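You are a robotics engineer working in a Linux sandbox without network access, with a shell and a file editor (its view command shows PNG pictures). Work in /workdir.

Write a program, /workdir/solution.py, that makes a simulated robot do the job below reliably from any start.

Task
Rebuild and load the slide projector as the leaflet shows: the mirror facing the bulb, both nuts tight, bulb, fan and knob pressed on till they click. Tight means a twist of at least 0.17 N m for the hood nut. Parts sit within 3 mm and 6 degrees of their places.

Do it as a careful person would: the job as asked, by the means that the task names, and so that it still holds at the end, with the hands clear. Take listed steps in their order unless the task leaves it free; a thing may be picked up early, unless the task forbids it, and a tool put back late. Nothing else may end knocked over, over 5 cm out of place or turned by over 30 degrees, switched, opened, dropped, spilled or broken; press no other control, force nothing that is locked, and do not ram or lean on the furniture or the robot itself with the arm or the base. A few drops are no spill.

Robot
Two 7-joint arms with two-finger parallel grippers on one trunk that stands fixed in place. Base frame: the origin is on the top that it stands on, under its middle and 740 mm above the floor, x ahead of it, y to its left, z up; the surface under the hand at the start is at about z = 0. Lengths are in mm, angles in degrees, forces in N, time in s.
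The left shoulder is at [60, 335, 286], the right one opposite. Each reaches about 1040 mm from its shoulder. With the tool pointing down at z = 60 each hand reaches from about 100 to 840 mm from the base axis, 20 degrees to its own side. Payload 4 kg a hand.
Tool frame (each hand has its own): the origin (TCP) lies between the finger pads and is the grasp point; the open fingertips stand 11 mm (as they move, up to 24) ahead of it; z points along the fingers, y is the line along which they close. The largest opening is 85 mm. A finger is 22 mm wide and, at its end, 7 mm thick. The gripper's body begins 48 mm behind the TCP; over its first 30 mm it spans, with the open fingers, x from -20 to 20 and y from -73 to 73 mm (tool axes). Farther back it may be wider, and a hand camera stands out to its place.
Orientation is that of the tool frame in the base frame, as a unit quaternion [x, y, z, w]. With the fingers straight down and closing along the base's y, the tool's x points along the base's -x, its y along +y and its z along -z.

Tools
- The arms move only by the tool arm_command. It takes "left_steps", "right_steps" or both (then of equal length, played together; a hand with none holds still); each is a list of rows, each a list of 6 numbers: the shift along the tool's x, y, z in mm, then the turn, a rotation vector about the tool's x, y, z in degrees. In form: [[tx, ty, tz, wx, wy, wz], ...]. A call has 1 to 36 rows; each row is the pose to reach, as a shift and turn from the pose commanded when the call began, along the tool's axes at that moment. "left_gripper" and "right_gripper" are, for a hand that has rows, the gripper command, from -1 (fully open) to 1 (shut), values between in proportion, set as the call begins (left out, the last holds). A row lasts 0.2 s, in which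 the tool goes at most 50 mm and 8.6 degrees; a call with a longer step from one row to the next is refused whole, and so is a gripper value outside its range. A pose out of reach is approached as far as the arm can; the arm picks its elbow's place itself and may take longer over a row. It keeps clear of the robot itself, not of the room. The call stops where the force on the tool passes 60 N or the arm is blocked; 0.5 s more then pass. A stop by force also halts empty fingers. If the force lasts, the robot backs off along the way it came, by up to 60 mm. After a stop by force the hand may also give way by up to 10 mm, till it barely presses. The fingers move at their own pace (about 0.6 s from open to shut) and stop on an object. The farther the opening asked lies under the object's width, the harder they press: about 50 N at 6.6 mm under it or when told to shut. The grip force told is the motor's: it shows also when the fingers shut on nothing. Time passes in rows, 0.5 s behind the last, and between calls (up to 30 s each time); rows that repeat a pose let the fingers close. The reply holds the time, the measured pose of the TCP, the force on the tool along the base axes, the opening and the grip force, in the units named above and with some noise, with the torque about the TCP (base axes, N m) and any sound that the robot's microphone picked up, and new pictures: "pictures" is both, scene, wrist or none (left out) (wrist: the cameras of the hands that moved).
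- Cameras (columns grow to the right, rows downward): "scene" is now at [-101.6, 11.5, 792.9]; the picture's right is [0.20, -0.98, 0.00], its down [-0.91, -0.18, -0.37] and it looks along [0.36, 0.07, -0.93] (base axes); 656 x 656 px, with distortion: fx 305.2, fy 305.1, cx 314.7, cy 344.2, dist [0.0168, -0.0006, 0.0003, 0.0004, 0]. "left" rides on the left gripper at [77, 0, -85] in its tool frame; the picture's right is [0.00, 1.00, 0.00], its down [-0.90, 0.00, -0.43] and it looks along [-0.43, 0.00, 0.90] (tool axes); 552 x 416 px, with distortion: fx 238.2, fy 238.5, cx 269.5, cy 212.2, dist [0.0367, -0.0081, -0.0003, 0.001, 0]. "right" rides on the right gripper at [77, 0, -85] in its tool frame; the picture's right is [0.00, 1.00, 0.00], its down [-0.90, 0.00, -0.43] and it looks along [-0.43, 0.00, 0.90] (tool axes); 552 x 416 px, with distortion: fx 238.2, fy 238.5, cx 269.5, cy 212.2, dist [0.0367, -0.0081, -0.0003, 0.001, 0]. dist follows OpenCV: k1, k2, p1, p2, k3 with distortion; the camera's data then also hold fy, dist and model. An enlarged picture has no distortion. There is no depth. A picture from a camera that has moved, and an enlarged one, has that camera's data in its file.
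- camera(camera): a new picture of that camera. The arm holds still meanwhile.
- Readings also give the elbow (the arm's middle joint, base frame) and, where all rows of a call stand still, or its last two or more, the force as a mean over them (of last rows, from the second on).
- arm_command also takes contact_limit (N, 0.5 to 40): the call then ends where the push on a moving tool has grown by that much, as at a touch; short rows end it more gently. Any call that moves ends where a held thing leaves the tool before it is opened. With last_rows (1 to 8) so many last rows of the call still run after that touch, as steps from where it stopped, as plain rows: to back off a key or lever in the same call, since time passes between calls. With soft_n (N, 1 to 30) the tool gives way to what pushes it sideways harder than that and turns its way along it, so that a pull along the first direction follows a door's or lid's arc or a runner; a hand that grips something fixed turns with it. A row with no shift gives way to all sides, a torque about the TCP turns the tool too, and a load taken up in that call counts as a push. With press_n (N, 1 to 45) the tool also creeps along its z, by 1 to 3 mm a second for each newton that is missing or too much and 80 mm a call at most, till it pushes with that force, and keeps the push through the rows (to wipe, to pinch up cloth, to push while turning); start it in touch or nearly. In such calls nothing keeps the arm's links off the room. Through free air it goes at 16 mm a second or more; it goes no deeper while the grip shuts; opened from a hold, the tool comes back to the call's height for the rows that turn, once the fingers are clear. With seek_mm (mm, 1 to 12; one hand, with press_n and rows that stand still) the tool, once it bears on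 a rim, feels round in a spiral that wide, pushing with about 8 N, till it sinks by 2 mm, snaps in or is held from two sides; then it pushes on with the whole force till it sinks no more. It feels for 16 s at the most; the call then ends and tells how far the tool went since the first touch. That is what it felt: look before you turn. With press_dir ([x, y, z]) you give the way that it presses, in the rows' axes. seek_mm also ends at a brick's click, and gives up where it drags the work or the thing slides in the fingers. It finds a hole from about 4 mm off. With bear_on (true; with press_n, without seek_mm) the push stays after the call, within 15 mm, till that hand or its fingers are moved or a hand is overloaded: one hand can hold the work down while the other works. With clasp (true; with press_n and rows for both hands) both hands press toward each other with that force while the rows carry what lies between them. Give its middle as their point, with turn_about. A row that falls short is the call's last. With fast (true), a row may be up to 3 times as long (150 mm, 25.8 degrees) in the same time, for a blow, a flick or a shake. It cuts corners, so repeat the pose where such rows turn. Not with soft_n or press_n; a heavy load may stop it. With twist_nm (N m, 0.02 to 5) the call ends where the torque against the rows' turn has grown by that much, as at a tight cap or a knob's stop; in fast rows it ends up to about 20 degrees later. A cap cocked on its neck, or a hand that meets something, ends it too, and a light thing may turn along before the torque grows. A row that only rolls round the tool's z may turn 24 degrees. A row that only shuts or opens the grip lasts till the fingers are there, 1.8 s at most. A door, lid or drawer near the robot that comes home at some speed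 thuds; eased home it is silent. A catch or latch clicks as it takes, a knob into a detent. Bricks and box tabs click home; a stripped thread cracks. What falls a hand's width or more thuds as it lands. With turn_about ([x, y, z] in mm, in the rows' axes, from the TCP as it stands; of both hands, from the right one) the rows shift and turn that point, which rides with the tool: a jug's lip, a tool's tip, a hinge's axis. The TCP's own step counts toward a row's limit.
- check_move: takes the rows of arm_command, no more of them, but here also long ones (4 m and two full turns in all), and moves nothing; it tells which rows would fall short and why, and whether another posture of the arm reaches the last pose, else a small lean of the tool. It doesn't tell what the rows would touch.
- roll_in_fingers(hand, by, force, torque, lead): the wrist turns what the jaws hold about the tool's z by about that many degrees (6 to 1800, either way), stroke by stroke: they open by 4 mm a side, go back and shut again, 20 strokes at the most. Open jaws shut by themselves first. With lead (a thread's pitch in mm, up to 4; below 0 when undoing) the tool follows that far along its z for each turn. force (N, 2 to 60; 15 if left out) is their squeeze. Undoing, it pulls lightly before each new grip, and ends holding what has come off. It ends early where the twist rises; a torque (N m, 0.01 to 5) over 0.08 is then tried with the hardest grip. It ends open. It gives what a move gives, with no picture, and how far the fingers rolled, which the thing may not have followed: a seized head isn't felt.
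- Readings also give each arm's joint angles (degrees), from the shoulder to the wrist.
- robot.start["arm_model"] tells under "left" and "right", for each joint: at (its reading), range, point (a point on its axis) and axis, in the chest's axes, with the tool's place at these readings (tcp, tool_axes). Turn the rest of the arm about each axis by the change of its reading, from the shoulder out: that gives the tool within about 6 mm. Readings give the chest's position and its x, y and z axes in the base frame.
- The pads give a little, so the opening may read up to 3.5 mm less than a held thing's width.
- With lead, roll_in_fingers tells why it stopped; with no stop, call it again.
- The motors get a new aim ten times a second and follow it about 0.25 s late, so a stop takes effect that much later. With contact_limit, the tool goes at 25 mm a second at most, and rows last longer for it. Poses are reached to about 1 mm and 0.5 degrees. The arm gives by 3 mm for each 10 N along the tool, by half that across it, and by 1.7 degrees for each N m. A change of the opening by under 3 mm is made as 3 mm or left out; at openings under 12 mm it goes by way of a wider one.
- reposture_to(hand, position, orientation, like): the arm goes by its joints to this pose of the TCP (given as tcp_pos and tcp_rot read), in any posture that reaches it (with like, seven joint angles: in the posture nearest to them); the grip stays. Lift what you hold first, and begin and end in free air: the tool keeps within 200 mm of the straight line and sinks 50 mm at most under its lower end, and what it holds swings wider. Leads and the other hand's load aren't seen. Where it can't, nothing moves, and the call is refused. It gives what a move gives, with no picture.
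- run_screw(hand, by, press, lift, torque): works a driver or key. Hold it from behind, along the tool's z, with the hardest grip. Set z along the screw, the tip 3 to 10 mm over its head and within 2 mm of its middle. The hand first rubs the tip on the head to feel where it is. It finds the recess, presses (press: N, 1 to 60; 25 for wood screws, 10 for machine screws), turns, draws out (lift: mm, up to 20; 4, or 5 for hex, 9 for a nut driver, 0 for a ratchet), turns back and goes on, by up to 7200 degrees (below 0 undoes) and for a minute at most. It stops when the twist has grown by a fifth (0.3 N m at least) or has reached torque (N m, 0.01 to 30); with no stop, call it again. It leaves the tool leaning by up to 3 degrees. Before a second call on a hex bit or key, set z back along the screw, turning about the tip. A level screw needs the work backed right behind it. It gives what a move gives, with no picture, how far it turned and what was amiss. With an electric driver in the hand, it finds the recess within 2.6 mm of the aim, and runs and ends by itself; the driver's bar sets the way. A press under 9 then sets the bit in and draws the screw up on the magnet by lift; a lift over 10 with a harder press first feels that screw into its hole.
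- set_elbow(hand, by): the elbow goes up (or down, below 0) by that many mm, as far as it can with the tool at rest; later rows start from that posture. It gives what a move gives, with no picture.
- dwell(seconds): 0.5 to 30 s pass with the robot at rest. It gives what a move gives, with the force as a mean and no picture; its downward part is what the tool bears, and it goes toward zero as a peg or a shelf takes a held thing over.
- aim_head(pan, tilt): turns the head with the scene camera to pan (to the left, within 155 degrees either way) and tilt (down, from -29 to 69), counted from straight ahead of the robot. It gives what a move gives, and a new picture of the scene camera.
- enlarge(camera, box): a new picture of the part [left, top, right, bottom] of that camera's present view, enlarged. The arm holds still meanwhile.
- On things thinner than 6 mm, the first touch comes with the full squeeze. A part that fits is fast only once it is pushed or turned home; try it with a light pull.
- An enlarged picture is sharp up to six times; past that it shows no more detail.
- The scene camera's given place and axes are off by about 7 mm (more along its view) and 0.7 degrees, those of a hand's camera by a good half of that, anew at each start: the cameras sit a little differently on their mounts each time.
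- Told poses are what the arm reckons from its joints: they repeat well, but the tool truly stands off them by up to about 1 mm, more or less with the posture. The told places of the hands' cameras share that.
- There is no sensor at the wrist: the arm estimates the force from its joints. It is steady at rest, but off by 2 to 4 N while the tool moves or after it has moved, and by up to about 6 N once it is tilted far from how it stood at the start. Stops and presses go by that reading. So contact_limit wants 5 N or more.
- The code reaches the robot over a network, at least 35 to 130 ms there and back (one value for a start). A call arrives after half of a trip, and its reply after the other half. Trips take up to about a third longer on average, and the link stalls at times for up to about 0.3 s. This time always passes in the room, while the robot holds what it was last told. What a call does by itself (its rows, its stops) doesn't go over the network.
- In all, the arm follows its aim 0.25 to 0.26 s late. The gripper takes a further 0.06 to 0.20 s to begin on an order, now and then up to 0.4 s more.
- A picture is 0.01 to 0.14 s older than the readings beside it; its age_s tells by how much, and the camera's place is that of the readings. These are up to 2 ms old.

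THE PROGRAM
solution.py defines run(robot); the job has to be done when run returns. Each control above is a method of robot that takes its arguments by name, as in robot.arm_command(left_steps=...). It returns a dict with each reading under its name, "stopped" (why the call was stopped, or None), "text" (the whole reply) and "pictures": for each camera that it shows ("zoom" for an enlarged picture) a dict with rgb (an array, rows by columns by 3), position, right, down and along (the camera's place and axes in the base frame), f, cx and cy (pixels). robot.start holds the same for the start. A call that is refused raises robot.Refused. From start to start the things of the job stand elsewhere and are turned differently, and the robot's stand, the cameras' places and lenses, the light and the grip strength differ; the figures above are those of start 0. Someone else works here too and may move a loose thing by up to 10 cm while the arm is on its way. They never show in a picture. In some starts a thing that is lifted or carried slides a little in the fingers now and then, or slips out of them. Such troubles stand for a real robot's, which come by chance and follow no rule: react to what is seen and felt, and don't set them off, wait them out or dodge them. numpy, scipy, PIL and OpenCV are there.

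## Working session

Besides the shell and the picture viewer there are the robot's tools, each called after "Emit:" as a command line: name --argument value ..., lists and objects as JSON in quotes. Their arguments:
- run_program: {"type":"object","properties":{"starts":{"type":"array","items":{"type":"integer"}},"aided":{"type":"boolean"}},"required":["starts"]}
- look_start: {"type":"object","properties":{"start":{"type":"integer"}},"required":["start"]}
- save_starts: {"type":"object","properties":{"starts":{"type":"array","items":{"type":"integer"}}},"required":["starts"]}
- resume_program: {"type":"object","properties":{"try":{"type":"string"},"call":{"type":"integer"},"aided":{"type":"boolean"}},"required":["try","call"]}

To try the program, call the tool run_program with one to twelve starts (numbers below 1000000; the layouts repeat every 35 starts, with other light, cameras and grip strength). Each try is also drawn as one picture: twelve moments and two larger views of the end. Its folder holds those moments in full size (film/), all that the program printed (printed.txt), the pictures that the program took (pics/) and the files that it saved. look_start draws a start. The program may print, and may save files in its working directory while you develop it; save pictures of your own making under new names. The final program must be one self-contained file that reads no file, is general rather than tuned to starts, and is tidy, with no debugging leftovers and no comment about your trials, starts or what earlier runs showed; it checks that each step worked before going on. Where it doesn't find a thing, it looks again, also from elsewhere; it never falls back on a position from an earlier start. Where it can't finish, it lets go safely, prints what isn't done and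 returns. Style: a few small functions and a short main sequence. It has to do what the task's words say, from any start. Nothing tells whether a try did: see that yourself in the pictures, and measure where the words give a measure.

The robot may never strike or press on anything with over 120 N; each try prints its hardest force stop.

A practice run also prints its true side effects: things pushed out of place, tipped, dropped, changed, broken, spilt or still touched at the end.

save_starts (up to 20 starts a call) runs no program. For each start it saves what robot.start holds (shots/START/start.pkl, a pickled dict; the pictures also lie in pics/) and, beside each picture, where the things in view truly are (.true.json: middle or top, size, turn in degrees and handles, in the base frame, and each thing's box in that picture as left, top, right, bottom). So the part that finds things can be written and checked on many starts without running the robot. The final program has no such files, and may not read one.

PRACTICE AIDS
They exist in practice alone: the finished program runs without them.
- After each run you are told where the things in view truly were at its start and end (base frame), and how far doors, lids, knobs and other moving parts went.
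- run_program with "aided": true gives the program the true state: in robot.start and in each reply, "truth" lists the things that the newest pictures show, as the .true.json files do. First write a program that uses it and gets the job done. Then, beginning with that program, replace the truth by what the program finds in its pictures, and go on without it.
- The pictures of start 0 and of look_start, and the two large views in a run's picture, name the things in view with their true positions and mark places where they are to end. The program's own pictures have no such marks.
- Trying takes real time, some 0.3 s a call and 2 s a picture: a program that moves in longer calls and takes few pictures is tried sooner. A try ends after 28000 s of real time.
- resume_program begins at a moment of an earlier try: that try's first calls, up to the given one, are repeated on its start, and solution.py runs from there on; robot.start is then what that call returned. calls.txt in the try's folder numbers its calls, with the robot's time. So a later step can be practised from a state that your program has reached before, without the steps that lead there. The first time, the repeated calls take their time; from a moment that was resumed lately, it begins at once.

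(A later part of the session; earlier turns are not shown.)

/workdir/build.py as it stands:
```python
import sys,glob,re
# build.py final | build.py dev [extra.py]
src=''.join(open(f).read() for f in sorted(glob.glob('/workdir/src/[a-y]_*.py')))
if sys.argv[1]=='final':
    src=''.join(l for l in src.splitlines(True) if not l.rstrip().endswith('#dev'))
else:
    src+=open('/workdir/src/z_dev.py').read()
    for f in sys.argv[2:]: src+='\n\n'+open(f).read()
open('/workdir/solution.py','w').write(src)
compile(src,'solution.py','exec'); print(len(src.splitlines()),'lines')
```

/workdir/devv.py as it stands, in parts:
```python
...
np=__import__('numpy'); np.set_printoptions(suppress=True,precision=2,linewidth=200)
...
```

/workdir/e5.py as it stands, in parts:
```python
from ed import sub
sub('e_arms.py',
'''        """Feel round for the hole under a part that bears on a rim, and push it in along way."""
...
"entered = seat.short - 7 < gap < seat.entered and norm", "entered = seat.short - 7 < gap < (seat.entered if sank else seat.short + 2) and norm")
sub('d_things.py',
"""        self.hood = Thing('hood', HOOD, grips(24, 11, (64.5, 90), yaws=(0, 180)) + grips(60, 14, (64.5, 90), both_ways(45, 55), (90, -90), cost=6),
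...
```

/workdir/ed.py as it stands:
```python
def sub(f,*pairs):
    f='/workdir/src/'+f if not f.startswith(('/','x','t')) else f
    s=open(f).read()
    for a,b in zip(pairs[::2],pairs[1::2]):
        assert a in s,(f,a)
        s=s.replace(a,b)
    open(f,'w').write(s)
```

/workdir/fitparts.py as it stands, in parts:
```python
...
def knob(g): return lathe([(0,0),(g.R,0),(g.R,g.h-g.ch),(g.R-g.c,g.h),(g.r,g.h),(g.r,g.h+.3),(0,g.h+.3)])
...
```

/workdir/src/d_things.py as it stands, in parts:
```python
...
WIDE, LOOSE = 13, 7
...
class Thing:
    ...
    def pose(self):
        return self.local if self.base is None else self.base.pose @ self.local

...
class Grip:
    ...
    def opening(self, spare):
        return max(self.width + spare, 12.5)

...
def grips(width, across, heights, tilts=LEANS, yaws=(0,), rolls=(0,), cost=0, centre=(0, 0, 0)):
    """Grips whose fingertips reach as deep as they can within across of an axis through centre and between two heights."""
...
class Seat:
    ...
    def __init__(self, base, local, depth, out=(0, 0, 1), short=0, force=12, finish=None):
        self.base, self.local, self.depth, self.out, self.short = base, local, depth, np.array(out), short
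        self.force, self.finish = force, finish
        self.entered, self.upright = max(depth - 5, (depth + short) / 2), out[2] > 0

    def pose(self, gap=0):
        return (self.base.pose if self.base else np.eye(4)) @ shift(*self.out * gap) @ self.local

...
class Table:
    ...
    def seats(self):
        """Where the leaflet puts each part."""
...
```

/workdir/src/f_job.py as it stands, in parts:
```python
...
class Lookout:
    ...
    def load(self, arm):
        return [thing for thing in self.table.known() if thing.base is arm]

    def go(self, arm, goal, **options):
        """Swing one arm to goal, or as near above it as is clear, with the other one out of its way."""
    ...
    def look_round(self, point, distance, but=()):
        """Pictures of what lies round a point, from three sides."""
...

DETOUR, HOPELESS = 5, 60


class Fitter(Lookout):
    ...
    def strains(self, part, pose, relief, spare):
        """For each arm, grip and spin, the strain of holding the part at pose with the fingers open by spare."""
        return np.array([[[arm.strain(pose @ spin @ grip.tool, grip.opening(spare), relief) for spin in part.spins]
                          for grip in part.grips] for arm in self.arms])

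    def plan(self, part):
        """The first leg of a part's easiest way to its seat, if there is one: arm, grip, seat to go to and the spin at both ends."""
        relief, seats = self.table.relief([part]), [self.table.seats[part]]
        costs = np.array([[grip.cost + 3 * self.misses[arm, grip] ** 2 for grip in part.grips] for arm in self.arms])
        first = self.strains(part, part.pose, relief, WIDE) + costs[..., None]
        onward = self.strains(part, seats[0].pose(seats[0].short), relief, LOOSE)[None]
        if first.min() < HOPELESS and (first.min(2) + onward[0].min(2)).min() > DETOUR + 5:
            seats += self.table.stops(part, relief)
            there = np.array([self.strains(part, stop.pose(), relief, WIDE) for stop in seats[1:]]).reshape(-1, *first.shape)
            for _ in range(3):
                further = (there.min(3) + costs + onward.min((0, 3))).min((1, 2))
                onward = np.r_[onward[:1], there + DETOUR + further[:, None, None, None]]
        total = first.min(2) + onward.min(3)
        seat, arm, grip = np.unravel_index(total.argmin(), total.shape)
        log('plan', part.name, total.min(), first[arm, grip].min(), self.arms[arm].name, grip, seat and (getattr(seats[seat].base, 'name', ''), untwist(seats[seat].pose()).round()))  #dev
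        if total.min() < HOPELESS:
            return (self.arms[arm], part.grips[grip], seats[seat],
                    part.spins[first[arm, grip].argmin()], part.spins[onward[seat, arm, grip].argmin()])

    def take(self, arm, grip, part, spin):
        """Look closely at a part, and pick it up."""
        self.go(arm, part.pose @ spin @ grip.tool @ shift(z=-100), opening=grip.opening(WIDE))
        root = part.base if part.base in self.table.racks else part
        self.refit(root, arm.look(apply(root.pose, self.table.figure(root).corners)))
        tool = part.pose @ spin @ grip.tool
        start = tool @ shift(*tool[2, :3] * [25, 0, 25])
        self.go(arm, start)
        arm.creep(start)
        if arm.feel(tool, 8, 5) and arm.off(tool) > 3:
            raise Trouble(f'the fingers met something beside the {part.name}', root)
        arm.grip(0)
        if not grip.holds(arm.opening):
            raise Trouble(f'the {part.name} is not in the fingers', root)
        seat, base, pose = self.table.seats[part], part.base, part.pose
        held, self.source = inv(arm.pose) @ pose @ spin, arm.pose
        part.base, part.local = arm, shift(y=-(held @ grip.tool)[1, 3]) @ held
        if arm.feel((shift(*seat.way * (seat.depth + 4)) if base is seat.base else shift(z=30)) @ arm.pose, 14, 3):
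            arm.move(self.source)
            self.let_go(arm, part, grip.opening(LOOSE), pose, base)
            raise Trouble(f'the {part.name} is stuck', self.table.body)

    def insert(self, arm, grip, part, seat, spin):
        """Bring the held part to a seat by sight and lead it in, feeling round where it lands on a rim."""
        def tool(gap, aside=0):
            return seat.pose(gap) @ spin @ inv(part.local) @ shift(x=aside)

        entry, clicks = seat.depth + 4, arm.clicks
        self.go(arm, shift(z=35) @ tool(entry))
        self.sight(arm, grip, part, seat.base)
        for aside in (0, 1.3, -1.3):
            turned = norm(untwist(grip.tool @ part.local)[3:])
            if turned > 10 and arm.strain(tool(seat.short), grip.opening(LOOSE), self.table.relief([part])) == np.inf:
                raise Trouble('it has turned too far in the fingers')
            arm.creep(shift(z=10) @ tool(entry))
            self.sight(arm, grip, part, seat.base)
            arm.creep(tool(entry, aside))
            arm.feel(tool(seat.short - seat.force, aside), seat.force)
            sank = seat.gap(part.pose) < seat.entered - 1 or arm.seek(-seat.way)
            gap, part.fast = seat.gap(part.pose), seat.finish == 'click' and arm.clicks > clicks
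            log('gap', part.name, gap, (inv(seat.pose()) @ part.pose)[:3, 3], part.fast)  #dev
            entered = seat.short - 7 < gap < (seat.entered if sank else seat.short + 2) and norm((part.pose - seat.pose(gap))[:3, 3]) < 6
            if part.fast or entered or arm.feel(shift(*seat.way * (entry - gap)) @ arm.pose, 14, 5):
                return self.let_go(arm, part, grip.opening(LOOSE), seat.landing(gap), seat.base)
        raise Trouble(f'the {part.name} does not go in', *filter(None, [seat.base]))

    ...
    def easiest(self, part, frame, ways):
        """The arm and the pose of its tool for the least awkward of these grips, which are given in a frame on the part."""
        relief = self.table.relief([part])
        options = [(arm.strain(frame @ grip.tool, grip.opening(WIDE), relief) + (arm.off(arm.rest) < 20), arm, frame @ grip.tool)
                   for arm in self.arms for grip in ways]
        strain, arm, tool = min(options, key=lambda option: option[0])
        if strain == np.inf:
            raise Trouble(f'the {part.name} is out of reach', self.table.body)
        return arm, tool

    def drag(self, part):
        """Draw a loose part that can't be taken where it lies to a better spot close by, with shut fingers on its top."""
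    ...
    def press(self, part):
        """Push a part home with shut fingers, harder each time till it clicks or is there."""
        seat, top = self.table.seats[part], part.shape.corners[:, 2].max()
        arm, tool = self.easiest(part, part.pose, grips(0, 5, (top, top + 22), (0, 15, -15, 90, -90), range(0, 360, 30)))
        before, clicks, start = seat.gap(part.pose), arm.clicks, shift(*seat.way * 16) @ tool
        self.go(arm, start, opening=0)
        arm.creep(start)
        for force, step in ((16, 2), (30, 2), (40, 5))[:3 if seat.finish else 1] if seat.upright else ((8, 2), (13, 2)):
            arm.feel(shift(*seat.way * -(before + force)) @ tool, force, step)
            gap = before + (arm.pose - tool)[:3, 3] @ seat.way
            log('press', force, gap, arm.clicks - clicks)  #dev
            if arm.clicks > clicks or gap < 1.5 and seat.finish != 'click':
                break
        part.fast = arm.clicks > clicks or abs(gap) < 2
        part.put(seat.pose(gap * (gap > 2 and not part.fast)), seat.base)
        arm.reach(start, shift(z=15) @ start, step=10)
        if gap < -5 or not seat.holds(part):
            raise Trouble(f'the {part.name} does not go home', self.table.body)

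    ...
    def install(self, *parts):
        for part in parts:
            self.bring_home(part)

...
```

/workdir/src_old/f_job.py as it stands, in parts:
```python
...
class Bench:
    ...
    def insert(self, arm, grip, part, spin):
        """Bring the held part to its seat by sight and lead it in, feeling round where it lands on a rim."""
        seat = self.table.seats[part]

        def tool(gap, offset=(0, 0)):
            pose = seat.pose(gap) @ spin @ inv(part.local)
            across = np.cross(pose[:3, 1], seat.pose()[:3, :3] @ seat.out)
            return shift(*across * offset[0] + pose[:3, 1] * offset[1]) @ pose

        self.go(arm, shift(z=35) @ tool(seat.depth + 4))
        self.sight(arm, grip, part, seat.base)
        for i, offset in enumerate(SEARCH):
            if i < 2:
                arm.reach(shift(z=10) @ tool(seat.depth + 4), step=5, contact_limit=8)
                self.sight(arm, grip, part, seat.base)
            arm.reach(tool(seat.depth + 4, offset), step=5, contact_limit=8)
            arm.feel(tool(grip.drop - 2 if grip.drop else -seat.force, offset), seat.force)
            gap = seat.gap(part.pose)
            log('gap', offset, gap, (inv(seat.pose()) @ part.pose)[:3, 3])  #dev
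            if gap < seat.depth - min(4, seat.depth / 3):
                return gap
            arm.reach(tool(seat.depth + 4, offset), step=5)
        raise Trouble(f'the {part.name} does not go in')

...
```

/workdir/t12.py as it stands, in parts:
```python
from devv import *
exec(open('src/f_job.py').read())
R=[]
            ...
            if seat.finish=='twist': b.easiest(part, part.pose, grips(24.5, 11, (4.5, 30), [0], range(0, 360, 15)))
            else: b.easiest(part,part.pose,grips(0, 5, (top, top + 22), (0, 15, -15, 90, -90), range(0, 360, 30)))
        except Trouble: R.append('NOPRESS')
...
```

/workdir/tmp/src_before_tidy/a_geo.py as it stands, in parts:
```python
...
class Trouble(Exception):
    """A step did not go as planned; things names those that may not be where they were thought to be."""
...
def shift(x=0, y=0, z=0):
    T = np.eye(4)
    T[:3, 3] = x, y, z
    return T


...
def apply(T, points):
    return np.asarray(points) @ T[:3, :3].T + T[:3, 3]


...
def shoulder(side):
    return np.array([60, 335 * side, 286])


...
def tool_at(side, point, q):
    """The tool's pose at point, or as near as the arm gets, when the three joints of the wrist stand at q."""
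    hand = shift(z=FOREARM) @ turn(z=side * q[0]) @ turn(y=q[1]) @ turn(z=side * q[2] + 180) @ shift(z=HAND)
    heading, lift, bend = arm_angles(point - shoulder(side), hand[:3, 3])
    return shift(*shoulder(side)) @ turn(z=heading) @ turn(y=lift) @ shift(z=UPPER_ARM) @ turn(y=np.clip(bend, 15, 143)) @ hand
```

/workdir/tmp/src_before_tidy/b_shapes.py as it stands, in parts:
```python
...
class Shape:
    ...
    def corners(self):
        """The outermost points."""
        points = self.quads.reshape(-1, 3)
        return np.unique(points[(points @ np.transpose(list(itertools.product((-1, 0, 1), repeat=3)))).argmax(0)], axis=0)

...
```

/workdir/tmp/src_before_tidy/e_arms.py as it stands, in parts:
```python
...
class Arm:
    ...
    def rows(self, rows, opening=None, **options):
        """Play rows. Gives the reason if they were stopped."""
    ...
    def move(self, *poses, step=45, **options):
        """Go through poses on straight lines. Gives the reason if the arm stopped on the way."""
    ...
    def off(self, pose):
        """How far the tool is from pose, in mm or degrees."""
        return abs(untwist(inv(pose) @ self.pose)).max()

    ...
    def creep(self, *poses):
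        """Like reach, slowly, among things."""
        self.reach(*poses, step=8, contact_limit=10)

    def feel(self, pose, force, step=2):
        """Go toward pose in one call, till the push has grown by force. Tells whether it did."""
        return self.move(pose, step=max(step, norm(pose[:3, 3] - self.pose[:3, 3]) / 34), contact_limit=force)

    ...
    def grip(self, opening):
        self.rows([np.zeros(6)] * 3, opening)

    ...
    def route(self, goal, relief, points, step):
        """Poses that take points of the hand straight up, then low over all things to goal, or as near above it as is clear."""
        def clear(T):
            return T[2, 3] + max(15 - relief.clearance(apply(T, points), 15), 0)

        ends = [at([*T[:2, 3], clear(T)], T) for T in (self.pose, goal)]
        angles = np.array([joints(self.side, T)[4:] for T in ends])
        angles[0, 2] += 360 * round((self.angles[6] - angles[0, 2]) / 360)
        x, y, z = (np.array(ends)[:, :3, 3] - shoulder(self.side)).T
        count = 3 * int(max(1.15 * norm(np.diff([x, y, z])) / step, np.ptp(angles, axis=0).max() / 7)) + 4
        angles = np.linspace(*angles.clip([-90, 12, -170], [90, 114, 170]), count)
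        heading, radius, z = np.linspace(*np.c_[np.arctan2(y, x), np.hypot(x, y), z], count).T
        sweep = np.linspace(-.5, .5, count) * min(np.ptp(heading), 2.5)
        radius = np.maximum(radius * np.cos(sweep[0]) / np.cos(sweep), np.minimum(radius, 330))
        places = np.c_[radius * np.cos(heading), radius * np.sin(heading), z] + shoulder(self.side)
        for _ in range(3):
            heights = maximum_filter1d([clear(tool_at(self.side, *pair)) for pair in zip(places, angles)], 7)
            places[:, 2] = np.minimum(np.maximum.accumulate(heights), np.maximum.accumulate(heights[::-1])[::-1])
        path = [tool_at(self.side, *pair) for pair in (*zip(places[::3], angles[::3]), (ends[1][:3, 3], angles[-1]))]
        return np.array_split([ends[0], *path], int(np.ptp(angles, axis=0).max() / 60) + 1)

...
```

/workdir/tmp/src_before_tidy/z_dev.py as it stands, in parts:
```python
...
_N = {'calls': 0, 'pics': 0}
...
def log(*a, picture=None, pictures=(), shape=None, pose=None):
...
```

```bash
cd /workdir; W=300 ./lg 030_start23 'plan lens' v | sed '/trouble lens/q' | tail -22
```

```text
plan lens 2.95 0.24 right 4 0 
 #321 t=1144.4 left 17 [-202.3 -311. -280.6 -0. 0.1 -59.8] -> [298.4, 599.6, 400.3] F[-0.6, 0.3, 0.8] o0.0 q[-40 6 10 83 -1 91 2] 
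 #322 t=1149.2 right 19 [-157.9 -383.8 265.9 1.7 4.4 -46.4] {'right_gripper': -0.40} -> [481.1, -224.7, 135.4] F[1.1, -0.1, -0.6] o59.5 q[ 16 26 2 108 0 42 -16] 
refit lens 1.32 [-0.23 -0.4 -0.45] [-0. -0.03 -0.12] [62]
 #324 t=1151.4 right 7 [ 4.6 1.1 52.8 0. 0.3 0.2] -> [490.7, -226.6, 83.0] F[0.4, 1.5, -0.4] o59.5 q[ 16 32 2 110 0 33 -16] 
 #325 t=1153.1 right 4 [-2.9 -0.5 22. 0. -0.3 -0.2] {'contact_limit': 10} -> [489.4, -226.2, 61.8] F[-2.6, 0.1, 1.1] o59.5 q[ 16 35 2 111 0 29 -16] 
 #326 t=1155.0 right 7 [-1.9 -0.1 25.9 -0.1 -0.3 0.2] {'contact_limit': 8} -> [489.4, -225.2, 35.3] F[-0.3, -1.2, 1.8] o60.0 q[ 16 38 2 112 0 26 -16] 
 #327 t=1157.0 right 3 [0. 0. 0. 0. 0. 0.] {'right_gripper': 1.0} -> [489.6, -226.0, 35.7] F[1.1, 1.8, 1.1] o46.8 q[ 16 38 2 112 0 26 -16] 
 #328 t=1160.0 right 12 [ 2.3 0.1 -29.9 -0. 0. 0. ] {'contact_limit': 14} -> [489.4, -225.6, 66.0] F[0.6, 1.4, -3.9] o46.8 q[ 16 34 2 111 0 31 -16] 
 #329 t=1167.0 right 31 [ -28.7 -228.9 -41.2 -2.4 -10.1 -39.4] -> [465.8, 3.9, 104.2] F[0.2, -0.7, -0.9] o46.8 q[36 46 -8 78 7 64 -8] 
 #330 t=1174.7 right 36 [ 86.2 -247.7 -73.4 -1.2 4.8 -32.4] -> [388.5, 259.3, 160.5] F[-2.8, 1.2, -2.8] o46.8 q[ 58 63 -13 30 12 90 6] 
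 #331 t=1179.3 right 18 [ -5.5 -65. 104.4 1.3 -9.5 -8.3] -> [339.4, 283.8, 101.6] F[2.6, -1.4, 0.5] o45.5 q[ 65 74 -11 16 13 99 10] ['stops so far: 1', 'stopped in row 18 (right hand): the arm was blocked (hand on something outside); the commanded pose is now the measured one']
 #332 t=1187.1 right 36 [-131.8 125.4 -5.5 3.3 0.5 22.7] -> [433.8, 130.7, 127.0] F[1.4, 0.7, -0.1] o45.5 q[ 47 54 -10 56 9 78 -1] ['stops so far: 1']
 #333 t=1190.5 right 14 [-81.4 99.1 34.4 1. 0.4 17.4] -> [465.4, 4.0, 104.6] F[-2.4, 1.4, -1.7] o45.5 q[37 45 -6 78 6 64 -7] ['stops so far: 1']
trouble lens the right arm did not get there: stopped in row 18 (right hand): the arm was blocked (hand on something outside); the commanded pose is now the measured one [] 
```

```bash
cd /workdir; for r in 024 025 028 030; do ./sm $r | while read -r l; do echo "$(echo "$l" | cut -c1-14) $(echo "$l" | grep -o 'p[34]0:[-0-9.]*!\?' | tr '\n' ' ')"; done; done | awk '{printf "%s", $1; for(i=2;i<=NF;i++) if ($i ~ /p40/) printf " %s", $i; print ""}' | grep p40
cat > x4.py <<'EOF'

RESUME = '/workdir/runs/030_start18/state_knob.pkl'
def rebuild(fitter):
    t = fitter.table; part = t.knob; seat = t.seats[part]; top = 18
    arm, tool = fitter.easiest(part, part.pose, grips(0, 5, (top, top + 22), (0, 15, -15, 90, -90), range(0, 360, 30)))
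    start = shift(*seat.way * 16) @ tool
    log('tool', tool, 'part', part.pose)
    fitter.go(arm, start, opening=0); arm.creep(start)
    arm.feel(shift(*seat.way * -16) @ tool, 16, 2)
    give = np.r_[-seat.way @ arm.pose[:3, :3] * [.15, .15, .3], 0, 0, 0]
    total = 0; c = arm.clicks
    for f in [20, 10, 5, 5, 4, 4, 4, 4, 4, 4, 4]:
        total += f
        r = arm.rows([give * f * k for k in (.25, .5, .75, 1, 1, 1)])
        log('shove', total, arm.reply[arm.name + '_force'], arm.pose[:3, 3], arm.clicks - c, r)
        if r or arm.clicks > c: break
    if not r: arm.rows([give * -total * k for k in (.25, .5, .75, 1, 1, 1)])
    arm.move(start, shift(z=15) @ start, step=10)
EOF
cat x1.py x4.py > x5.py; python3 build.py dev x5.py
```

```text
024_start73 p40:1.0!
024_start79 p40:1.2!
024_start80 p40:0.0!
025_start106 p40:-0.0!
025_start111 p40:-0.0!
028_start12 p40:-0.6!
028_start14 p40:-0.7!
030_start18 p40:0.1
030_start19 p40:1.1!
030_start23 p40:0.1!
1712 lines
```

Emit:
resume_program --try "030_start18" --call 325 --aided true

```text
start 18: the program ran to its end; ended at 1191 s after 19 calls; force stops 0; side effects: none; picture: runs/031_start18/film.png
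truly, at the start (base frame, mm): projector body middle [256.0, -225.0, 58.0], turned -78.0 degrees; red-framed mirror middle [286.0, 84.0, 29.0], turned -78.0 degrees; condenser lens middle [271.0, 155.0, 29.0], turned -78.0 degrees; green heat filter middle [278.0, 120.0, 29.0], turned -78.0 degrees; condenser lens middle [293.0, 49.0, 29.0], turned -78.0 degrees; lamp hood middle [595.0, 134.0, 40.0], turned 53.0 degrees; projection lens middle [471.0, -592.0, 23.0], turned -14.0 degrees; slide magazine middle [316.0, -528.0, 13.0], turned -97.0 degrees; white photo slide middle [176.0, -567.0, 31.0], turned -123.0 degrees; blue photo slide middle [229.0, -486.0, 31.0], turned -123.0 degrees; yellow photo slide middle [141.0, -621.0, 31.0], turned -123.0 degrees; green photo slide middle [211.0, -513.0, 31.0], turned -123.0 degrees; red photo slide middle [159.0, -594.0, 31.0], turned -123.0 degrees; orange photo slide middle [194.0, -540.0, 31.0], turned -123.0 degrees; projector bulb middle [439.0, -43.0, 9.0], turned 87.0 degrees; orange fan middle [132.0, -15.0, 16.0], turned 85.0 degrees
truly, at the end (base frame, mm): projector body middle [256.0, -225.0, 58.0], turned -78.0 degrees; red-framed mirror middle [279.0, -142.0, 63.0], turned -78.0 degrees; condenser lens middle [301.0, -244.0, 63.0], turned -79.0 degrees; green heat filter middle [296.0, -220.0, 63.0], turned -79.0 degrees; condenser lens middle [291.0, -197.0, 63.0], turned -78.0 degrees; lamp hood middle [284.0, -166.0, 80.0], turned -78.0 degrees; projection lens middle [471.0, -592.0, 23.0], turned -14.0 degrees; slide magazine middle [316.0, -528.0, 13.0], turned -97.0 degrees; white photo slide middle [176.0, -567.0, 31.0], turned -123.0 degrees; blue photo slide middle [229.0, -486.0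, 31.0], turned -123.0 degrees; yellow photo slide middle [141.0, -621.0, 31.0], turned -123.0 degrees; green photo slide middle [211.0, -513.0, 31.0], turned -123.0 degrees; red photo slide middle [159.0, -594.0, 31.0], turned -123.0 degrees; orange photo slide middle [194.0, -540.0, 31.0], turned -123.0 degrees; projector bulb middle [285.0, -169.0, 63.0], turned 23.0 degrees; focus knob middle [222.0, -334.0, 54.0], turned -29.0 degrees
```

```bash
cd /workdir; W=240 ./lg 031_start18 . v | head -40
```

```text
tool [ 233.3 -330.2 87. 176.1 17.6 -23.2] part [ 221.7 -332.6 42.9 0. 0. -78.6] 
 #326 t=1156.9 right 5 [ 4. 0.6 13.6 -0. 0.3 -0.2] {'right_gripper': 1.0} -> [233.3, -330.5, 102.9] F[-1.3, 0.9, 2.1] o0.0 q[ -1 17 -5 139 5 39 3] 
 #327 t=1157.9 right 2 [ 0. -0.2 -0.1 -0.2 -0.2 0.2] {'contact_limit': 10} -> [233.3, -330.4, 102.9] F[-1.5, 1.0, 2.4] o0.0 q[ -1 17 -5 138 6 39 2] 
 #328 t=1160.8 right 17 [ 8.4 -0.3 30.8 0.2 0.2 0.1] {'contact_limit': 16} -> [234.5, -329.7, 87.9] F[1.0, -1.1, 4.7] o0.0 q[ 0 20 -5 140 6 35 1] ["stopped in row 12 (right hand): TOUCH"]
 #329 t=1162.6 right 6 [ 0.8 -0. 5.8 0. 0. 0. ] -> [236.1, -330.0, 87.2] F[3.6, 1.1, 16.9] o0.0 q[ -1 20 -5 140 6 35 2] 
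shove 20 [3.6, 1.1, 16.9] [ 236.1 -330. 87.2] 0 None 
 #330 t=1164.3 right 6 [ 0.4 -0. 2.9 0. 0. 0. ] -> [236.1, -330.0, 87.1] F[2.9, 1.0, 26.3] o0.0 q[ -1 20 -5 140 6 35 2] 
shove 30 [2.9, 1.0, 26.3] [ 236.1 -330. 87.1] 0 None 
 #331 t=1166.2 right 6 [ 0.2 -0. 1.5 0. 0. 0. ] -> [236.1, -329.8, 87.0] F[2.7, 0.9, 29.4] o0.0 q[ 0 20 -5 140 6 35 1] 
shove 35 [2.7, 0.9, 29.4] [ 236.1 -329.8 87. ] 0 None 
 #332 t=1167.9 right 6 [ 0.2 -0. 1.5 0. 0. 0. ] -> [236.1, -329.8, 86.9] F[2.3, 0.6, 35.7] o0.0 q[ 0 20 -5 140 6 35 1] 
shove 40 [2.3, 0.6, 35.7] [ 236.1 -329.8 86.9] 0 None 
 #333 t=1169.7 right 6 [ 0.2 -0. 1.2 0. 0. 0. ] -> [236.0, -329.8, 86.9] F[2.5, 3.2, 38.8] o0.0 q[ -1 20 -5 140 6 35 2] 
shove 44 [2.5, 3.2, 38.8] [ 236. -329.8 86.9] 0 None 
 #334 t=1171.4 right 6 [ 0.2 -0. 1.2 0. 0. 0. ] -> [236.0, -329.8, 86.8] F[3.5, 1.9, 41.8] o0.0 q[ 0 20 -5 140 6 34 1] 
shove 48 [3.5, 1.9, 41.8] [ 236. -329.8 86.8] 0 None 
 #335 t=1173.2 right 6 [ 0.2 -0. 1.2 0. 0. 0. ] -> [235.9, -329.8, 86.7] F[3.3, 1.8, 45.0] o0.0 q[ 0 20 -5 140 6 34 1] 
shove 52 [3.3, 1.8, 45.0] [ 235.9 -329.8 86.7] 0 None 
 #336 t=1174.9 right 6 [ 0.2 -0. 1.2 0. 0. 0. ] -> [235.9, -329.8, 86.7] F[3.1, 1.8, 48.1] o0.0 q[ 0 20 -5 140 6 34 1] 
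shove 56 [3.1, 1.8, 48.1] [ 235.9 -329.8 86.7] 0 None 
 #337 t=1176.7 right 6 [ 0.2 -0. 1.2 0. 0. 0. ] -> [235.8, -329.6, 86.3] F[2.8, 1.6, 54.4] o0.0 q[ 0 20 -5 140 6 34 1] 
shove 60 [2.8, 1.6, 54.4] [ 235.8 -329.6 86.3] 0 None 
 #338 t=1178.4 right 6 [ 0.2 -0. 1.2 0. 0. 0. ] -> [235.8, -329.6, 86.2] F[2.7, 1.5, 57.5] o0.0 q[ 0 20 -5 140 6 34 1] 
shove 64 [2.7, 1.5, 57.5] [ 235.8 -329.6 86.2] 0 None 
 #339 t=1180.2 right 6 [ 0.2 -0. 1.2 0. 0. 0. ] -> [235.8, -329.6, 86.1] F[2.6, 1.4, 60.5] o0.0 q[ 0 20 -5 140 6 34 1] 
shove 68 [2.6, 1.4, 60.5] [ 235.8 -329.6 86.1] 0 None 
 #340 t=1181.9 right 6 [ -2.6 0.1 -19.7 -0. -0. -0. ] -> [234.6, -330.3, 87.8] F[1.7, -0.7, 5.8] o0.0 q[ 0 20 -5 140 6 35 2] 
 #341 t=1183.5 right 5 [ -9. -0.3 -28.8 -0. -0.1 -0.3] -> [232.4, -330.3, 117.1] F[0.8, 0.3, -0.3] o0.0 q[ -1 14 -6 138 5 43 3] 
 #342 t=1184.8 right 3 [0. 0. 0. 0. 0. 0.] {'right_gripper': 0.70} -> [232.4, -330.3, 117.0] F[0.9, 0.3, -0.3] o12.7 q[ -1 14 -6 138 5 43 3] 
 #343 t=1187.0 right 8 [-26.7 0.2 -99.5 -0. 0. 0. ] -> [232.6, -330.3, 220.3] F[1.6, -0.1, 0.3] o12.7 q[ -2 0 -6 127 2 68 7] 
 #344 t=1190.7 right 15 [ -34.7 278.1 -176.2 7.9 13.5 59.2] -> [299.8, -600.2, 399.7] F[1.0, 0.3, 1.9] o12.7 q[-28 6 24 83 -2 91 4] 
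==== end call 344 cpu 1.89 
```

```bash
cd /workdir; W=240 ./lg 030_start18 'plan knob' v | sed '/held knob/q' | tail -16 | cut -c1-200; grep -c heard runs/030_start18/log.txt; grep heard runs/030_start18/log.txt | sed 's/.*#\([0-9]*\) .*\(heard[^'"'"']*\).*/\1 \2/' | tr '\n' ';'
cat > x4.py <<'EOF'

RESUME = '/workdir/runs/030_start18/state_knob.pkl'
def rebuild(fitter):
    t = fitter.table; part = t.knob; seat = t.seats[part]; top = 18
    def see():
        pics = fitter.look_round(part.middle, 200, [part])
        log('knob', 'x', [q for q in _N['truth'] if 'knob' in q['name']], pictures=pics)
    see()
    for tilts in ((0,), (-15,)):
        arm, tool = fitter.easiest(part, part.pose, grips(0, 5, (top, top + 22), tilts, range(0, 360, 30)))
        start = shift(*seat.way * 16) @ tool
        log('tool', tool, 'part', part.pose)
        fitter.go(arm, start, opening=0); arm.creep(start)
        arm.feel(shift(*seat.way * -16) @ tool, 16, 2)
        give = np.r_[-seat.way @ arm.pose[:3, :3] * [.15, .15, .3], 0, 0, 0]
        total = 0; c = arm.clicks
        for f in [20, 10, 10, 10, 10]:
            total += f
            r = arm.rows([give * f * k for k in (.25, .5, .75, 1, 1, 1)])
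            log('shove', total, arm.reply[arm.name + '_force'], arm.reply[arm.name + '_moment'], arm.pose[:3, 3], arm.clicks - c, r)
            if r or arm.clicks > c: break
        if not r: arm.rows([give * -total * k for k in (.25, .5, .75, 1, 1, 1)])
        arm.move(start, shift(z=15) @ start, step=10)
        see()
        if arm.clicks > c: break
EOF
cat x1.py x4.py > x5.py; python3 build.py dev x5.py
```

```text
plan knob 4.16 1.33 right 4 0 
 #305 t=1114.7 right 22 [ -9.9 513.7 39. 15.4 -21.3 69. ] {'right_gripper': 0.03} -> [443.1, -720.3, 119.3] F[-2.2, 1.2, 1.5] o40.9 q[-42 63 12 42 -10 101 3] 
refit knob 1.35 [ 4.66 1.65 -0.26] [-0. 0.01 1. ] [60]
 #307 t=1117.2 right 8 [-11.6 -2.9 73.3 -0.4 -0. -0.7] -> [417.5, -686.9, 57.1] F[-0.7, -0.1, 0.4] o40.9 q[-40 60 12 61 -10 85 4] 
 #308 t=1118.1 right 2 [ 1.8 0.1 2.7 0. -0. 0. ] {'contact_limit': 10} -> [418.5, -687.5, 54.0] F[-0.4, -1.4, 1.7] o40.9 q[-40 60 12 60 -10 85 4] 
 #309 t=1120.1 right 7 [10. 0.4 23.1 0.2 -0.1 0.1] {'contact_limit': 8} -> [417.6, -687.6, 29.5] F[-0.8, 1.0, 2.2] o40.9 q[-41 62 12 61 -10 83 4] 
 #310 t=1121.6 right 3 [0. 0. 0. 0. 0. 0.] {'right_gripper': 1.0} -> [417.4, -687.7, 29.3] F[-0.9, 1.2, 2.1] o27.6 q[-41 62 12 61 -10 83 4] 
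 #311 t=1124.4 right 11 [-12.7 -0.2 -27.2 -0. -0. -0. ] {'contact_limit': 14} -> [418.2, -687.4, 59.3] F[-2.2, -0.6, 0.4] o27.6 q[-41 60 12 60 -10 86 4] 
 #312 t=1132.3 right 36 [-380.8 -99.6 108.9 -25. -0.4 -53.4] -> [229.6, -330.2, 122.8] F[-0.7, -0.7, 2.0] o27.6 q[ 0 21 -5 130 5 54 2] 
held knob 0.70 [ 0.26 -0.79 0.08 -0.26 -0.11 0.2 ] [61]
2
95 heard: snap;141 heard: snap;1719 lines
```

Emit:
resume_program --try "030_start18" --call 325 --aided true

```text
start 18: the program ran to its end; ended at 1266 s after 44 calls; force stops 0; side effects: none; picture: runs/032_start18/film.png
truly, at the start (base frame, mm): projector body middle [256.0, -225.0, 58.0], turned -78.0 degrees; red-framed mirror middle [286.0, 84.0, 29.0], turned -78.0 degrees; condenser lens middle [271.0, 155.0, 29.0], turned -78.0 degrees; green heat filter middle [278.0, 120.0, 29.0], turned -78.0 degrees; condenser lens middle [293.0, 49.0, 29.0], turned -78.0 degrees; lamp hood middle [595.0, 134.0, 40.0], turned 53.0 degrees; projection lens middle [471.0, -592.0, 23.0], turned -14.0 degrees; slide magazine middle [316.0, -528.0, 13.0], turned -97.0 degrees; white photo slide middle [176.0, -567.0, 31.0], turned -123.0 degrees; blue photo slide middle [229.0, -486.0, 31.0], turned -123.0 degrees; yellow photo slide middle [141.0, -621.0, 31.0], turned -123.0 degrees; green photo slide middle [211.0, -513.0, 31.0], turned -123.0 degrees; red photo slide middle [159.0, -594.0, 31.0], turned -123.0 degrees; orange photo slide middle [194.0, -540.0, 31.0], turned -123.0 degrees; projector bulb middle [439.0, -43.0, 9.0], turned 87.0 degrees; orange fan middle [132.0, -15.0, 16.0], turned 85.0 degrees
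truly, at the end (base frame, mm): projector body middle [256.0, -225.0, 58.0], turned -78.0 degrees; condenser lens middle [301.0, -244.0, 63.0], turned -79.0 degrees; green heat filter middle [296.0, -220.0, 63.0], turned -79.0 degrees; condenser lens middle [291.0, -197.0, 63.0], turned -78.0 degrees; lamp hood middle [284.0, -166.0, 80.0], turned -78.0 degrees; projection lens middle [471.0, -592.0, 23.0], turned -14.0 degrees; slide magazine middle [316.0, -528.0, 13.0], turned -97.0 degrees; white photo slide middle [176.0, -567.0, 31.0], turned -123.0 degrees; blue photo slide middle [229.0, -486.0, 31.0], turned -123.0 degrees; yellow photo slide middle [141.0, -621.0, 31.0], turned -123.0 degrees; green photo slide middle [211.0, -513.0, 31.0], turned -123.0 degrees; red photo slide middle [159.0, -594.0, 31.0], turned -123.0 degrees; orange photo slide middle [194.0, -540.0, 31.0], turned -123.0 degrees; focus knob middle [223.0, -334.0, 54.0], turned -29.0 degrees; hood nut middle [301.0, -78.0, 109.0], turned 152.0 degrees; hood nut middle [262.0, -240.0, 109.0], turned 96.0 degrees
```

```bash
cd /workdir; grep -v '^   #' runs/032_start18/log.txt | cut -c1-330; ./dm 032_start18 1 0.8 1 3
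```

```text
knob x [{'name': 'focus knob', 'centre': [222.0, -334.0, 54.0], 'size': [28.0, 28.0, 18.0], 'yaw': -28.0, 'tilt': 0, 'foot_top_z': [45.0, 63.0]}] [1]
tool [ 221.7 -332.6   84.9 -139.3  114.     0. ] part [ 221.7 -332.6   42.9    0.     0.   -78.6] 
shove 20 [-0.3, 4.1, 9.7] [-0.07, 0.02, 0.01] [ 222.1 -333.1   86.8] 0 None 
shove 30 [-0.4, 6.0, 13.6] [-0.02, 0.08, 0.01] [ 222.2 -333.1   86.7] 0 None 
shove 40 [-0.9, 7.8, 17.7] [0.05, 0.08, 0.01] [ 222.2 -333.1   86.7] 0 None 
shove 50 [-1.4, 9.6, 21.7] [0.11, 0.07, 0.01] [ 222.2 -333.1   86.6] 0 None 
shove 60 [-1.9, 11.8, 25.8] [0.14, 0.08, 0.01] [ 222.2 -333.1   86.6] 0 None 
knob x [{'name': 'focus knob', 'centre': [223.0, -334.0, 54.0], 'size': [28.0, 28.0, 18.0], 'yaw': -28.0, 'tilt': 0, 'foot_top_z': [45.0, 63.0]}] [2]
tool [ 233.3 -330.2   87.   176.1   17.6  -23.2] part [ 221.7 -332.6   42.9    0.     0.   -78.6] 
shove 20 [1.6, 0.6, 16.2] [0.16, -0.18, -0.11] [ 235.4 -329.7   87. ] 0 None 
shove 30 [1.0, 2.3, 26.0] [0.22, -0.17, -0.16] [ 235.5 -329.8   86.8] 0 None 
shove 40 [1.3, 1.3, 35.6] [0.19, -0.18, -0.11] [ 235.4 -329.6   86.6] 0 None 
shove 50 [1.0, 1.5, 41.7] [0.19, -0.17, -0.11] [ 235.4 -329.4   86.5] 0 None 
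shove 60 [0.7, 3.7, 51.2] [0.22, -0.18, -0.18] [ 235.4 -329.4   86.4] 0 None 
knob x [{'name': 'focus knob', 'centre': [223.0, -334.0, 54.0], 'size': [28.0, 28.0, 18.0], 'yaw': -29.0, 'tilt': 0, 'foot_top_z': [45.0, 63.0]}] [3]
==== end call 369 cpu 3.66 
```

View /workdir/tmp/m.jpg

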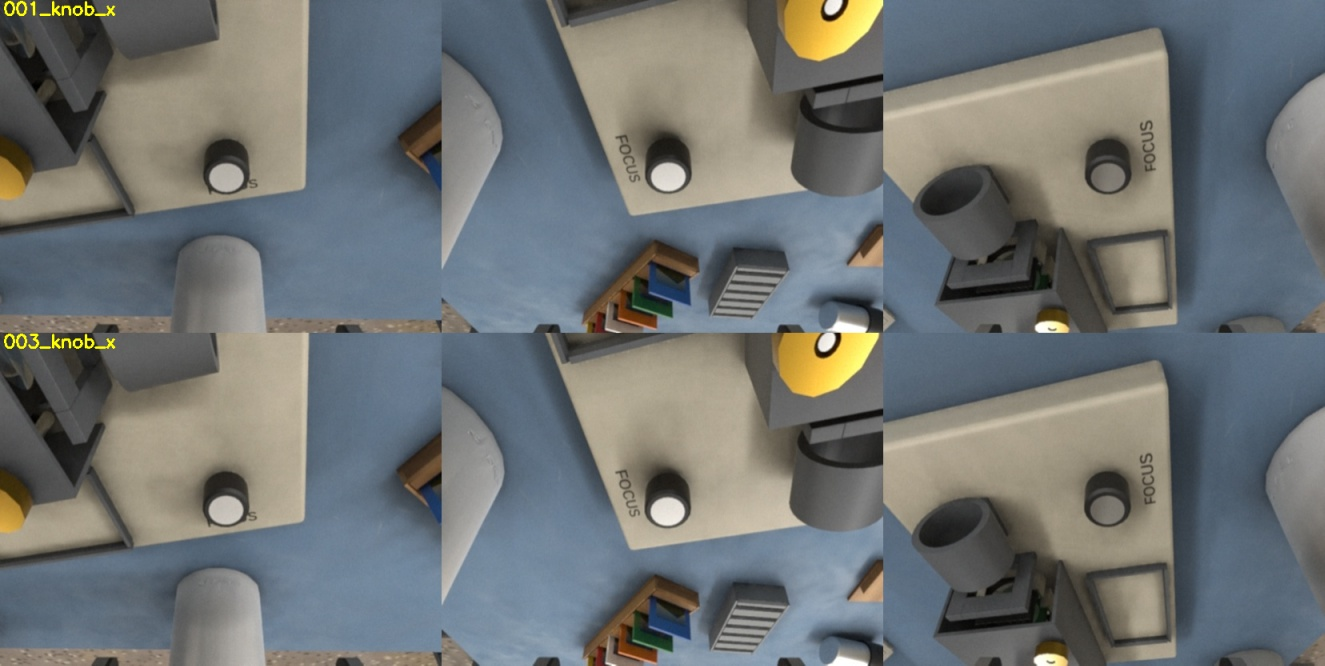

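```bash
cd /workdir; python3 - <<'EOF'
from ed import sub
sub('f_job.py',
"""        relief, seats = self.table.relief([part]), [self.table.seats[part]]
""","""        relief, home = self.table.relief([part]), self.table.seats[part]
        seats, gaps = [home], [home.short] if home.upright else [home.short, home.entry]
""",
"""        onward = self.strains(part, seats[0].pose(seats[0].short), relief, LOOSE)[None]
""","""        onward = np.max([self.strains(part, home.pose(gap), relief, LOOSE) for gap in gaps], 0, keepdims=True)
""",
"""        if arm.feel((shift(*seat.way * (seat.depth + 4)) if base is seat.base else shift(z=30)) @ arm.pose, 14, 3):
            arm.move(self.source)
""","""        if arm.feel((shift(*seat.way * seat.entry) if base is seat.base else shift(z=30)) @ arm.pose, 14, 3):
            part.fast = True
            arm.move(self.source)
""",
"entry, clicks = seat.depth + 4, arm.clicks","entry, clicks = seat.entry, arm.clicks",
'''        """The arm and the pose of its tool for the least awkward of these grips, which are given in a frame on the part."""
        relief = self.table.relief([part])
        options = [(arm.strain(frame @ grip.tool, grip.opening(WIDE), relief) + (arm.off(arm.rest) < 20), arm, frame @ grip.tool)
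                   for arm in self.arms for grip in ways]
        strain, arm, tool = min(options, key=lambda option: option[0])
        if strain == np.inf:
            raise Trouble(f'the {part.name} is out of reach', self.table.body)
        return arm, tool
''','''        """The arm and the pose of its tool for the least awkward of these grips, which are given in a frame on the part."""
        relief = self.table.relief([part])
        costs = {arm: (arm.off(arm.rest) < 20) + 4 * self.misses[arm, part] ** 2 for arm in self.arms}
        options = [(arm.strain(frame @ grip.tool, grip.opening(WIDE), relief) + costs[arm], arm, frame @ grip.tool)
                   for arm in self.arms for grip in ways]
        strain, arm, tool = min(options, key=lambda option: option[0])
        if strain == np.inf:
            raise Trouble(f'the {part.name} is out of reach', self.table.body)
        return arm, tool
''',
"""        seat, top = self.table.seats[part], part.shape.corners[:, 2].max()
        arm, tool = self.easiest(part, part.pose, grips(0, 5, (top, top + 22), (0, 15, -15, 90, -90), range(0, 360, 30)))
""","""        seat = self.table.seats[part]
        arm, tool = self.easiest(part, part.pose @ shift(z=part.shape.corners[:, 2].max()), PUSHES)
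        self.misses[arm, part] += 1
""",
"""        part.fast = arm.clicks > clicks or abs(gap) < 2
""","""        part.fast = arm.clicks > clicks or abs(gap) < 2 and seat.finish != 'click'
""",
"""DETOUR, HOPELESS = 5, 60
""","""DETOUR, HOPELESS = 5, 60
PUSHES = grips(0, 20, (0, 22), (0, 15, -15), range(0, 360, 30)) + grips(0, 5, (0, 22), (90, -90), range(0, 360, 30))
""")
sub('d_things.py',
"""        self.entered, self.upright = max(depth - 5, (depth + short) / 2), out[2] > 0
""","""        self.entry, self.entered, self.upright = depth + 4, max(depth - 5, (depth + short) / 2), out[2] > 0
""")
sub('e_arms.py',
"""        places = np.c_[radius * np.cos(heading), radius * np.sin(heading), z] + shoulder(self.side)
""","""        places, end = np.c_[radius * np.cos(heading), radius * np.sin(heading), z] + shoulder(self.side), ends[1][:3, 3]
""",
"""        path = [tool_at(self.side, *pair) for pair in (*zip(places[::3], angles[::3]), (ends[1][:3, 3], angles[-1]))]
""","""            last = tool_at(self.side, end, angles[-1])
            end = end + [0, 0, clear(last) - last[2, 3]]
        path = [tool_at(self.side, *pair) for pair in (*zip(places[::3], angles[::3]), (end, angles[-1]))]
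""")
sub('t12.py',"else: b.easiest(part,part.pose,grips(0, 5, (top, top + 22), (0, 15, -15, 90, -90), range(0, 360, 30)))","else: b.easiest(part,part.pose@shift(z=top),PUSHES)")
EOF
grep -n "\.depth" src/[d-g]*.py | cut -c1-150
python3 - <<'EOF'
import sys; sys.path.insert(0,'/workdir')
from devv import *
for g in PUSHES[::12]:
    pts=apply(g.tool,[[-11,0,24],[11,0,24],[0,0,0]]); print(pts.round(1).tolist())
EOF
cat > x4.py <<'EOF'

RESUME = '/workdir/runs/030_start18/state_knob.pkl'
def rebuild(fitter):
    t = fitter.table; t.knob.fast = False
    fitter.install(t.knob)
    fitter.look_round(t.knob.middle, 200, [t.knob]); log('knob', [q for q in _N['truth'] if 'knob' in q['name']])
    log('-- a click that went unheard'); t.knob.fast = False
    fitter.install(t.knob)
    fitter.look_round(t.knob.middle, 200, [t.knob]); log('knob', [q for q in _N['truth'] if 'knob' in q['name']])
EOF
cat x1.py x4.py > x5.py; python3 build.py dev x5.py
```

```text
src/d_things.py:86:        self.base, self.local, self.depth, self.out, self.short = base, local, depth, np.array(out), short
[[11.0, 0.0, 0.0], [-11.0, 0.0, 0.0], [-0.0, 0.0, 24.0]]
[[1.3, 0.0, 0.0], [-20.0, 0.0, 5.7], [-3.2, 0.0, 26.0]]
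[[20.0, 0.0, 5.7], [-1.3, 0.0, 0.0], [3.2, 0.0, 26.0]]
[[-5.0, 0.0, 0.0], [-5.0, 0.0, 22.0], [19.0, 0.0, 11.0]]
[[5.0, 0.0, 22.0], [5.0, 0.0, 0.0], [-19.0, 0.0, 11.0]]
1710 lines
```

Emit:
resume_program --try "030_start18" --call 325 --aided true

```text
start 18: the program ran to its end; ended at 1408 s after 94 calls; force stops 0; side effects: none; picture: runs/033_start18/film.png
truly, at the start (base frame, mm): projector body middle [256.0, -225.0, 58.0], turned -78.0 degrees; red-framed mirror middle [286.0, 84.0, 29.0], turned -78.0 degrees; condenser lens middle [271.0, 155.0, 29.0], turned -78.0 degrees; green heat filter middle [278.0, 120.0, 29.0], turned -78.0 degrees; condenser lens middle [293.0, 49.0, 29.0], turned -78.0 degrees; lamp hood middle [595.0, 134.0, 40.0], turned 53.0 degrees; projection lens middle [471.0, -592.0, 23.0], turned -14.0 degrees; slide magazine middle [316.0, -528.0, 13.0], turned -97.0 degrees; white photo slide middle [176.0, -567.0, 31.0], turned -123.0 degrees; blue photo slide middle [229.0, -486.0, 31.0], turned -123.0 degrees; yellow photo slide middle [141.0, -621.0, 31.0], turned -123.0 degrees; green photo slide middle [211.0, -513.0, 31.0], turned -123.0 degrees; red photo slide middle [159.0, -594.0, 31.0], turned -123.0 degrees; orange photo slide middle [194.0, -540.0, 31.0], turned -123.0 degrees; projector bulb middle [439.0, -43.0, 9.0], turned 87.0 degrees; orange fan middle [132.0, -15.0, 16.0], turned 85.0 degrees
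truly, at the end (base frame, mm): projector body middle [255.0, -224.0, 58.0], turned -78.0 degrees; condenser lens middle [301.0, -244.0, 63.0], turned -79.0 degrees; lamp hood middle [283.0, -166.0, 80.0], turned -78.0 degrees; projection lens middle [471.0, -592.0, 23.0], turned -14.0 degrees; slide magazine middle [316.0, -528.0, 13.0], turned -97.0 degrees; white photo slide middle [176.0, -567.0, 31.0], turned -123.0 degrees; blue photo slide middle [229.0, -486.0, 31.0], turned -123.0 degrees; yellow photo slide middle [141.0, -621.0, 31.0], turned -123.0 degrees; green photo slide middle [211.0, -513.0, 31.0], turned -123.0 degrees; red photo slide middle [159.0, -594.0, 31.0], turned -123.0 degrees; orange photo slide middle [194.0, -540.0, 31.0], turned -123.0 degrees; focus knob middle [222.0, -333.0, 53.0], turned -28.0 degrees; hood nut middle [301.0, -78.0, 109.0], turned 152.0 degrees; hood nut middle [262.0, -239.0, 109.0], turned 95.0 degrees; slide rack middle [185.0, -554.0, 10.0], turned -123.0 degrees; lens cradle middle [450.0, -466.0, 8.0], turned -90.0 degrees
knob: the knob does not go home
knob: the knob does not go home
knob: the knob is stuck
```

```bash
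cd /workdir; ./lg 033_start18 | grep -v "^match\|^marks\|^there\|^pin\|^held\|^truth" | cut -c1-150
```

```text
press 16 2.33 0 
press 30 1.43 1 
==== checkpoint knob call 330 cpu 0.92 
knob [{'name': 'focus knob', 'centre': [223.0, -334.0, 53.0], 'size': [28.0, 28.0, 18.0], 'yaw': -28.0, 'tilt': 0, 'foot_top_z': [44.0, 62.0]}] 
-- a click that went unheard 
press 16 0.93 0 
press 30 0.93 0 
press 40 0.93 0 
trouble knob the knob does not go home ['body'] 
locate body 1.08 0.31 [ 255.7 -224.6 -1.1 0. 0. -78.6] [1]
locate knob 1.01 1.58 [ 222.6 -333.1 43.7 -0.1 0.3 -78.6] [2]
press 16 1.18 0 
press 30 1.18 0 
press 40 1.17 0 
trouble knob the knob does not go home ['body'] 
locate body 1.03 0.96 [ 255.3 -225.2 -0.4 0. 0. -78.3] [3]
locate knob 1.16 1.69 [ 223. -333.1 44. -0.5 0.4 -78.3] [4]
plan knob 4.61 1.93 left 1 0 
refit knob 1.16 [ 0.74 -0.29 -0.06] [ 0. 0. -0.24] [5]
trouble knob the knob is stuck ['body'] 
locate body 1.05 0.83 [ 255.5 -224.2 -0.4 0. 0. -78.9] [6]
locate knob 1.02 0.66 [ 221.6 -332.9 44. -0.3 0.4 -154. ] [7]
==== checkpoint knob call 408 cpu 38.79 
knob [{'name': 'focus knob', 'centre': [222.0, -333.0, 53.0], 'size': [28.0, 28.0, 18.0], 'yaw': -28.0, 'tilt': 0, 'foot_top_z': [44.0, 62.0]}] 
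==== end call 419 cpu 39.47 
```

```bash
cd /workdir; python3 - <<'EOF'
import pickle
for s in range(12,24):
    st=pickle.load(open(f'runs/{"028" if s<18 else "030"}_start{s}/state_ready.pkl','rb'))
    pickle.dump(st['things'],open(f'tmp/lay{s}.pkl','wb')); pickle.dump(st['things'],open(f'tmp/layout{s}.pkl','wb'))
EOF
(OMP_NUM_THREADS=1 python3 t12.py 0 1 2 3 4 5 6 7 8 9 10 11 > tmp/t12c.txt 2>&1 & OMP_NUM_THREADS=1 python3 t12.py 12 13 14 15 16 17 18 19 20 21 22 23 > tmp/t12d.txt 2>&1; wait); cat tmp/t12c.txt tmp/t12d.txt | python3 -c "
import sys,re
for l in sys.stdin:
    v=re.findall(r'([a-z ]+):([\d.]+|inf)([lr]\d+\*?)',l)
    print(l[:10], [n.strip()+':'+t+g for n,t,g in v if float(t)>12 or 'lens' in n], 'NOPRESS' in l)"
```

```text
0 [6, 6] f ['lens:5.9l4'] False
1 [6, 6] f ['bulb:26.4r4*', 'lens:2.3r13'] False
2 [6, 6] f ['bulb:15.3r11*', 'lens:2.4r13'] False
3 [6, 6] f ['bulb:13.0l4*', 'lens:2.3r4'] False
4 [6, 6] f ['bulb:13.6r11*', 'lens:2.7r4'] False
5 [6, 6] f ['lens:6.2r13'] False
6 [6, 6] f ['bulb:15.6r11*', 'lens:3.8r13'] False
7 [6, 6] f ['bulb:12.8l0', 'lens:2.0l4'] False
8 [6, 4] f ['lens:2.1r13'] False
9 [6, 6] f ['bulb:16.6l12*', 'lens:4.1r13'] False
10 [6, 6]  ['bulb:15.9r11*', 'lens:2.0r13'] False
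11 [6, 6]  ['bulb:17.2r11*', 'lens:2.3r4'] False
12 [6, 6]  ['bulb:15.4l11*', 'lens:2.1r13'] False
13 [6, 6]  ['lens:3.6r13'] False
14 [6, 6]  ['bulb:18.3l1*', 'lens:2.5r4'] False
15 [6, 6]  ['lens:7.2r4'] False
16 [6, 6]  ['lens:5.2l13'] False
17 [6, 6]  ['bulb:infl0', 'lens:2.0r13'] False
18 [4, 6]  ['bulb:13.5l11*', 'lens:2.2r4'] False
19 [6, 6]  ['bulb:15.5r11*', 'lens:2.8r13'] False
20 [6, 6]  ['lens:1.8r4'] False
21 [6, 6]  ['bulb:19.5l13*', 'lens:6.5r13'] False
22 [6, 6]  ['bulb:17.5r4*', 'lens:1.9r13'] False
23 [6, 4]  ['bulb:12.1l8', 'lens:3.0l4'] False
```

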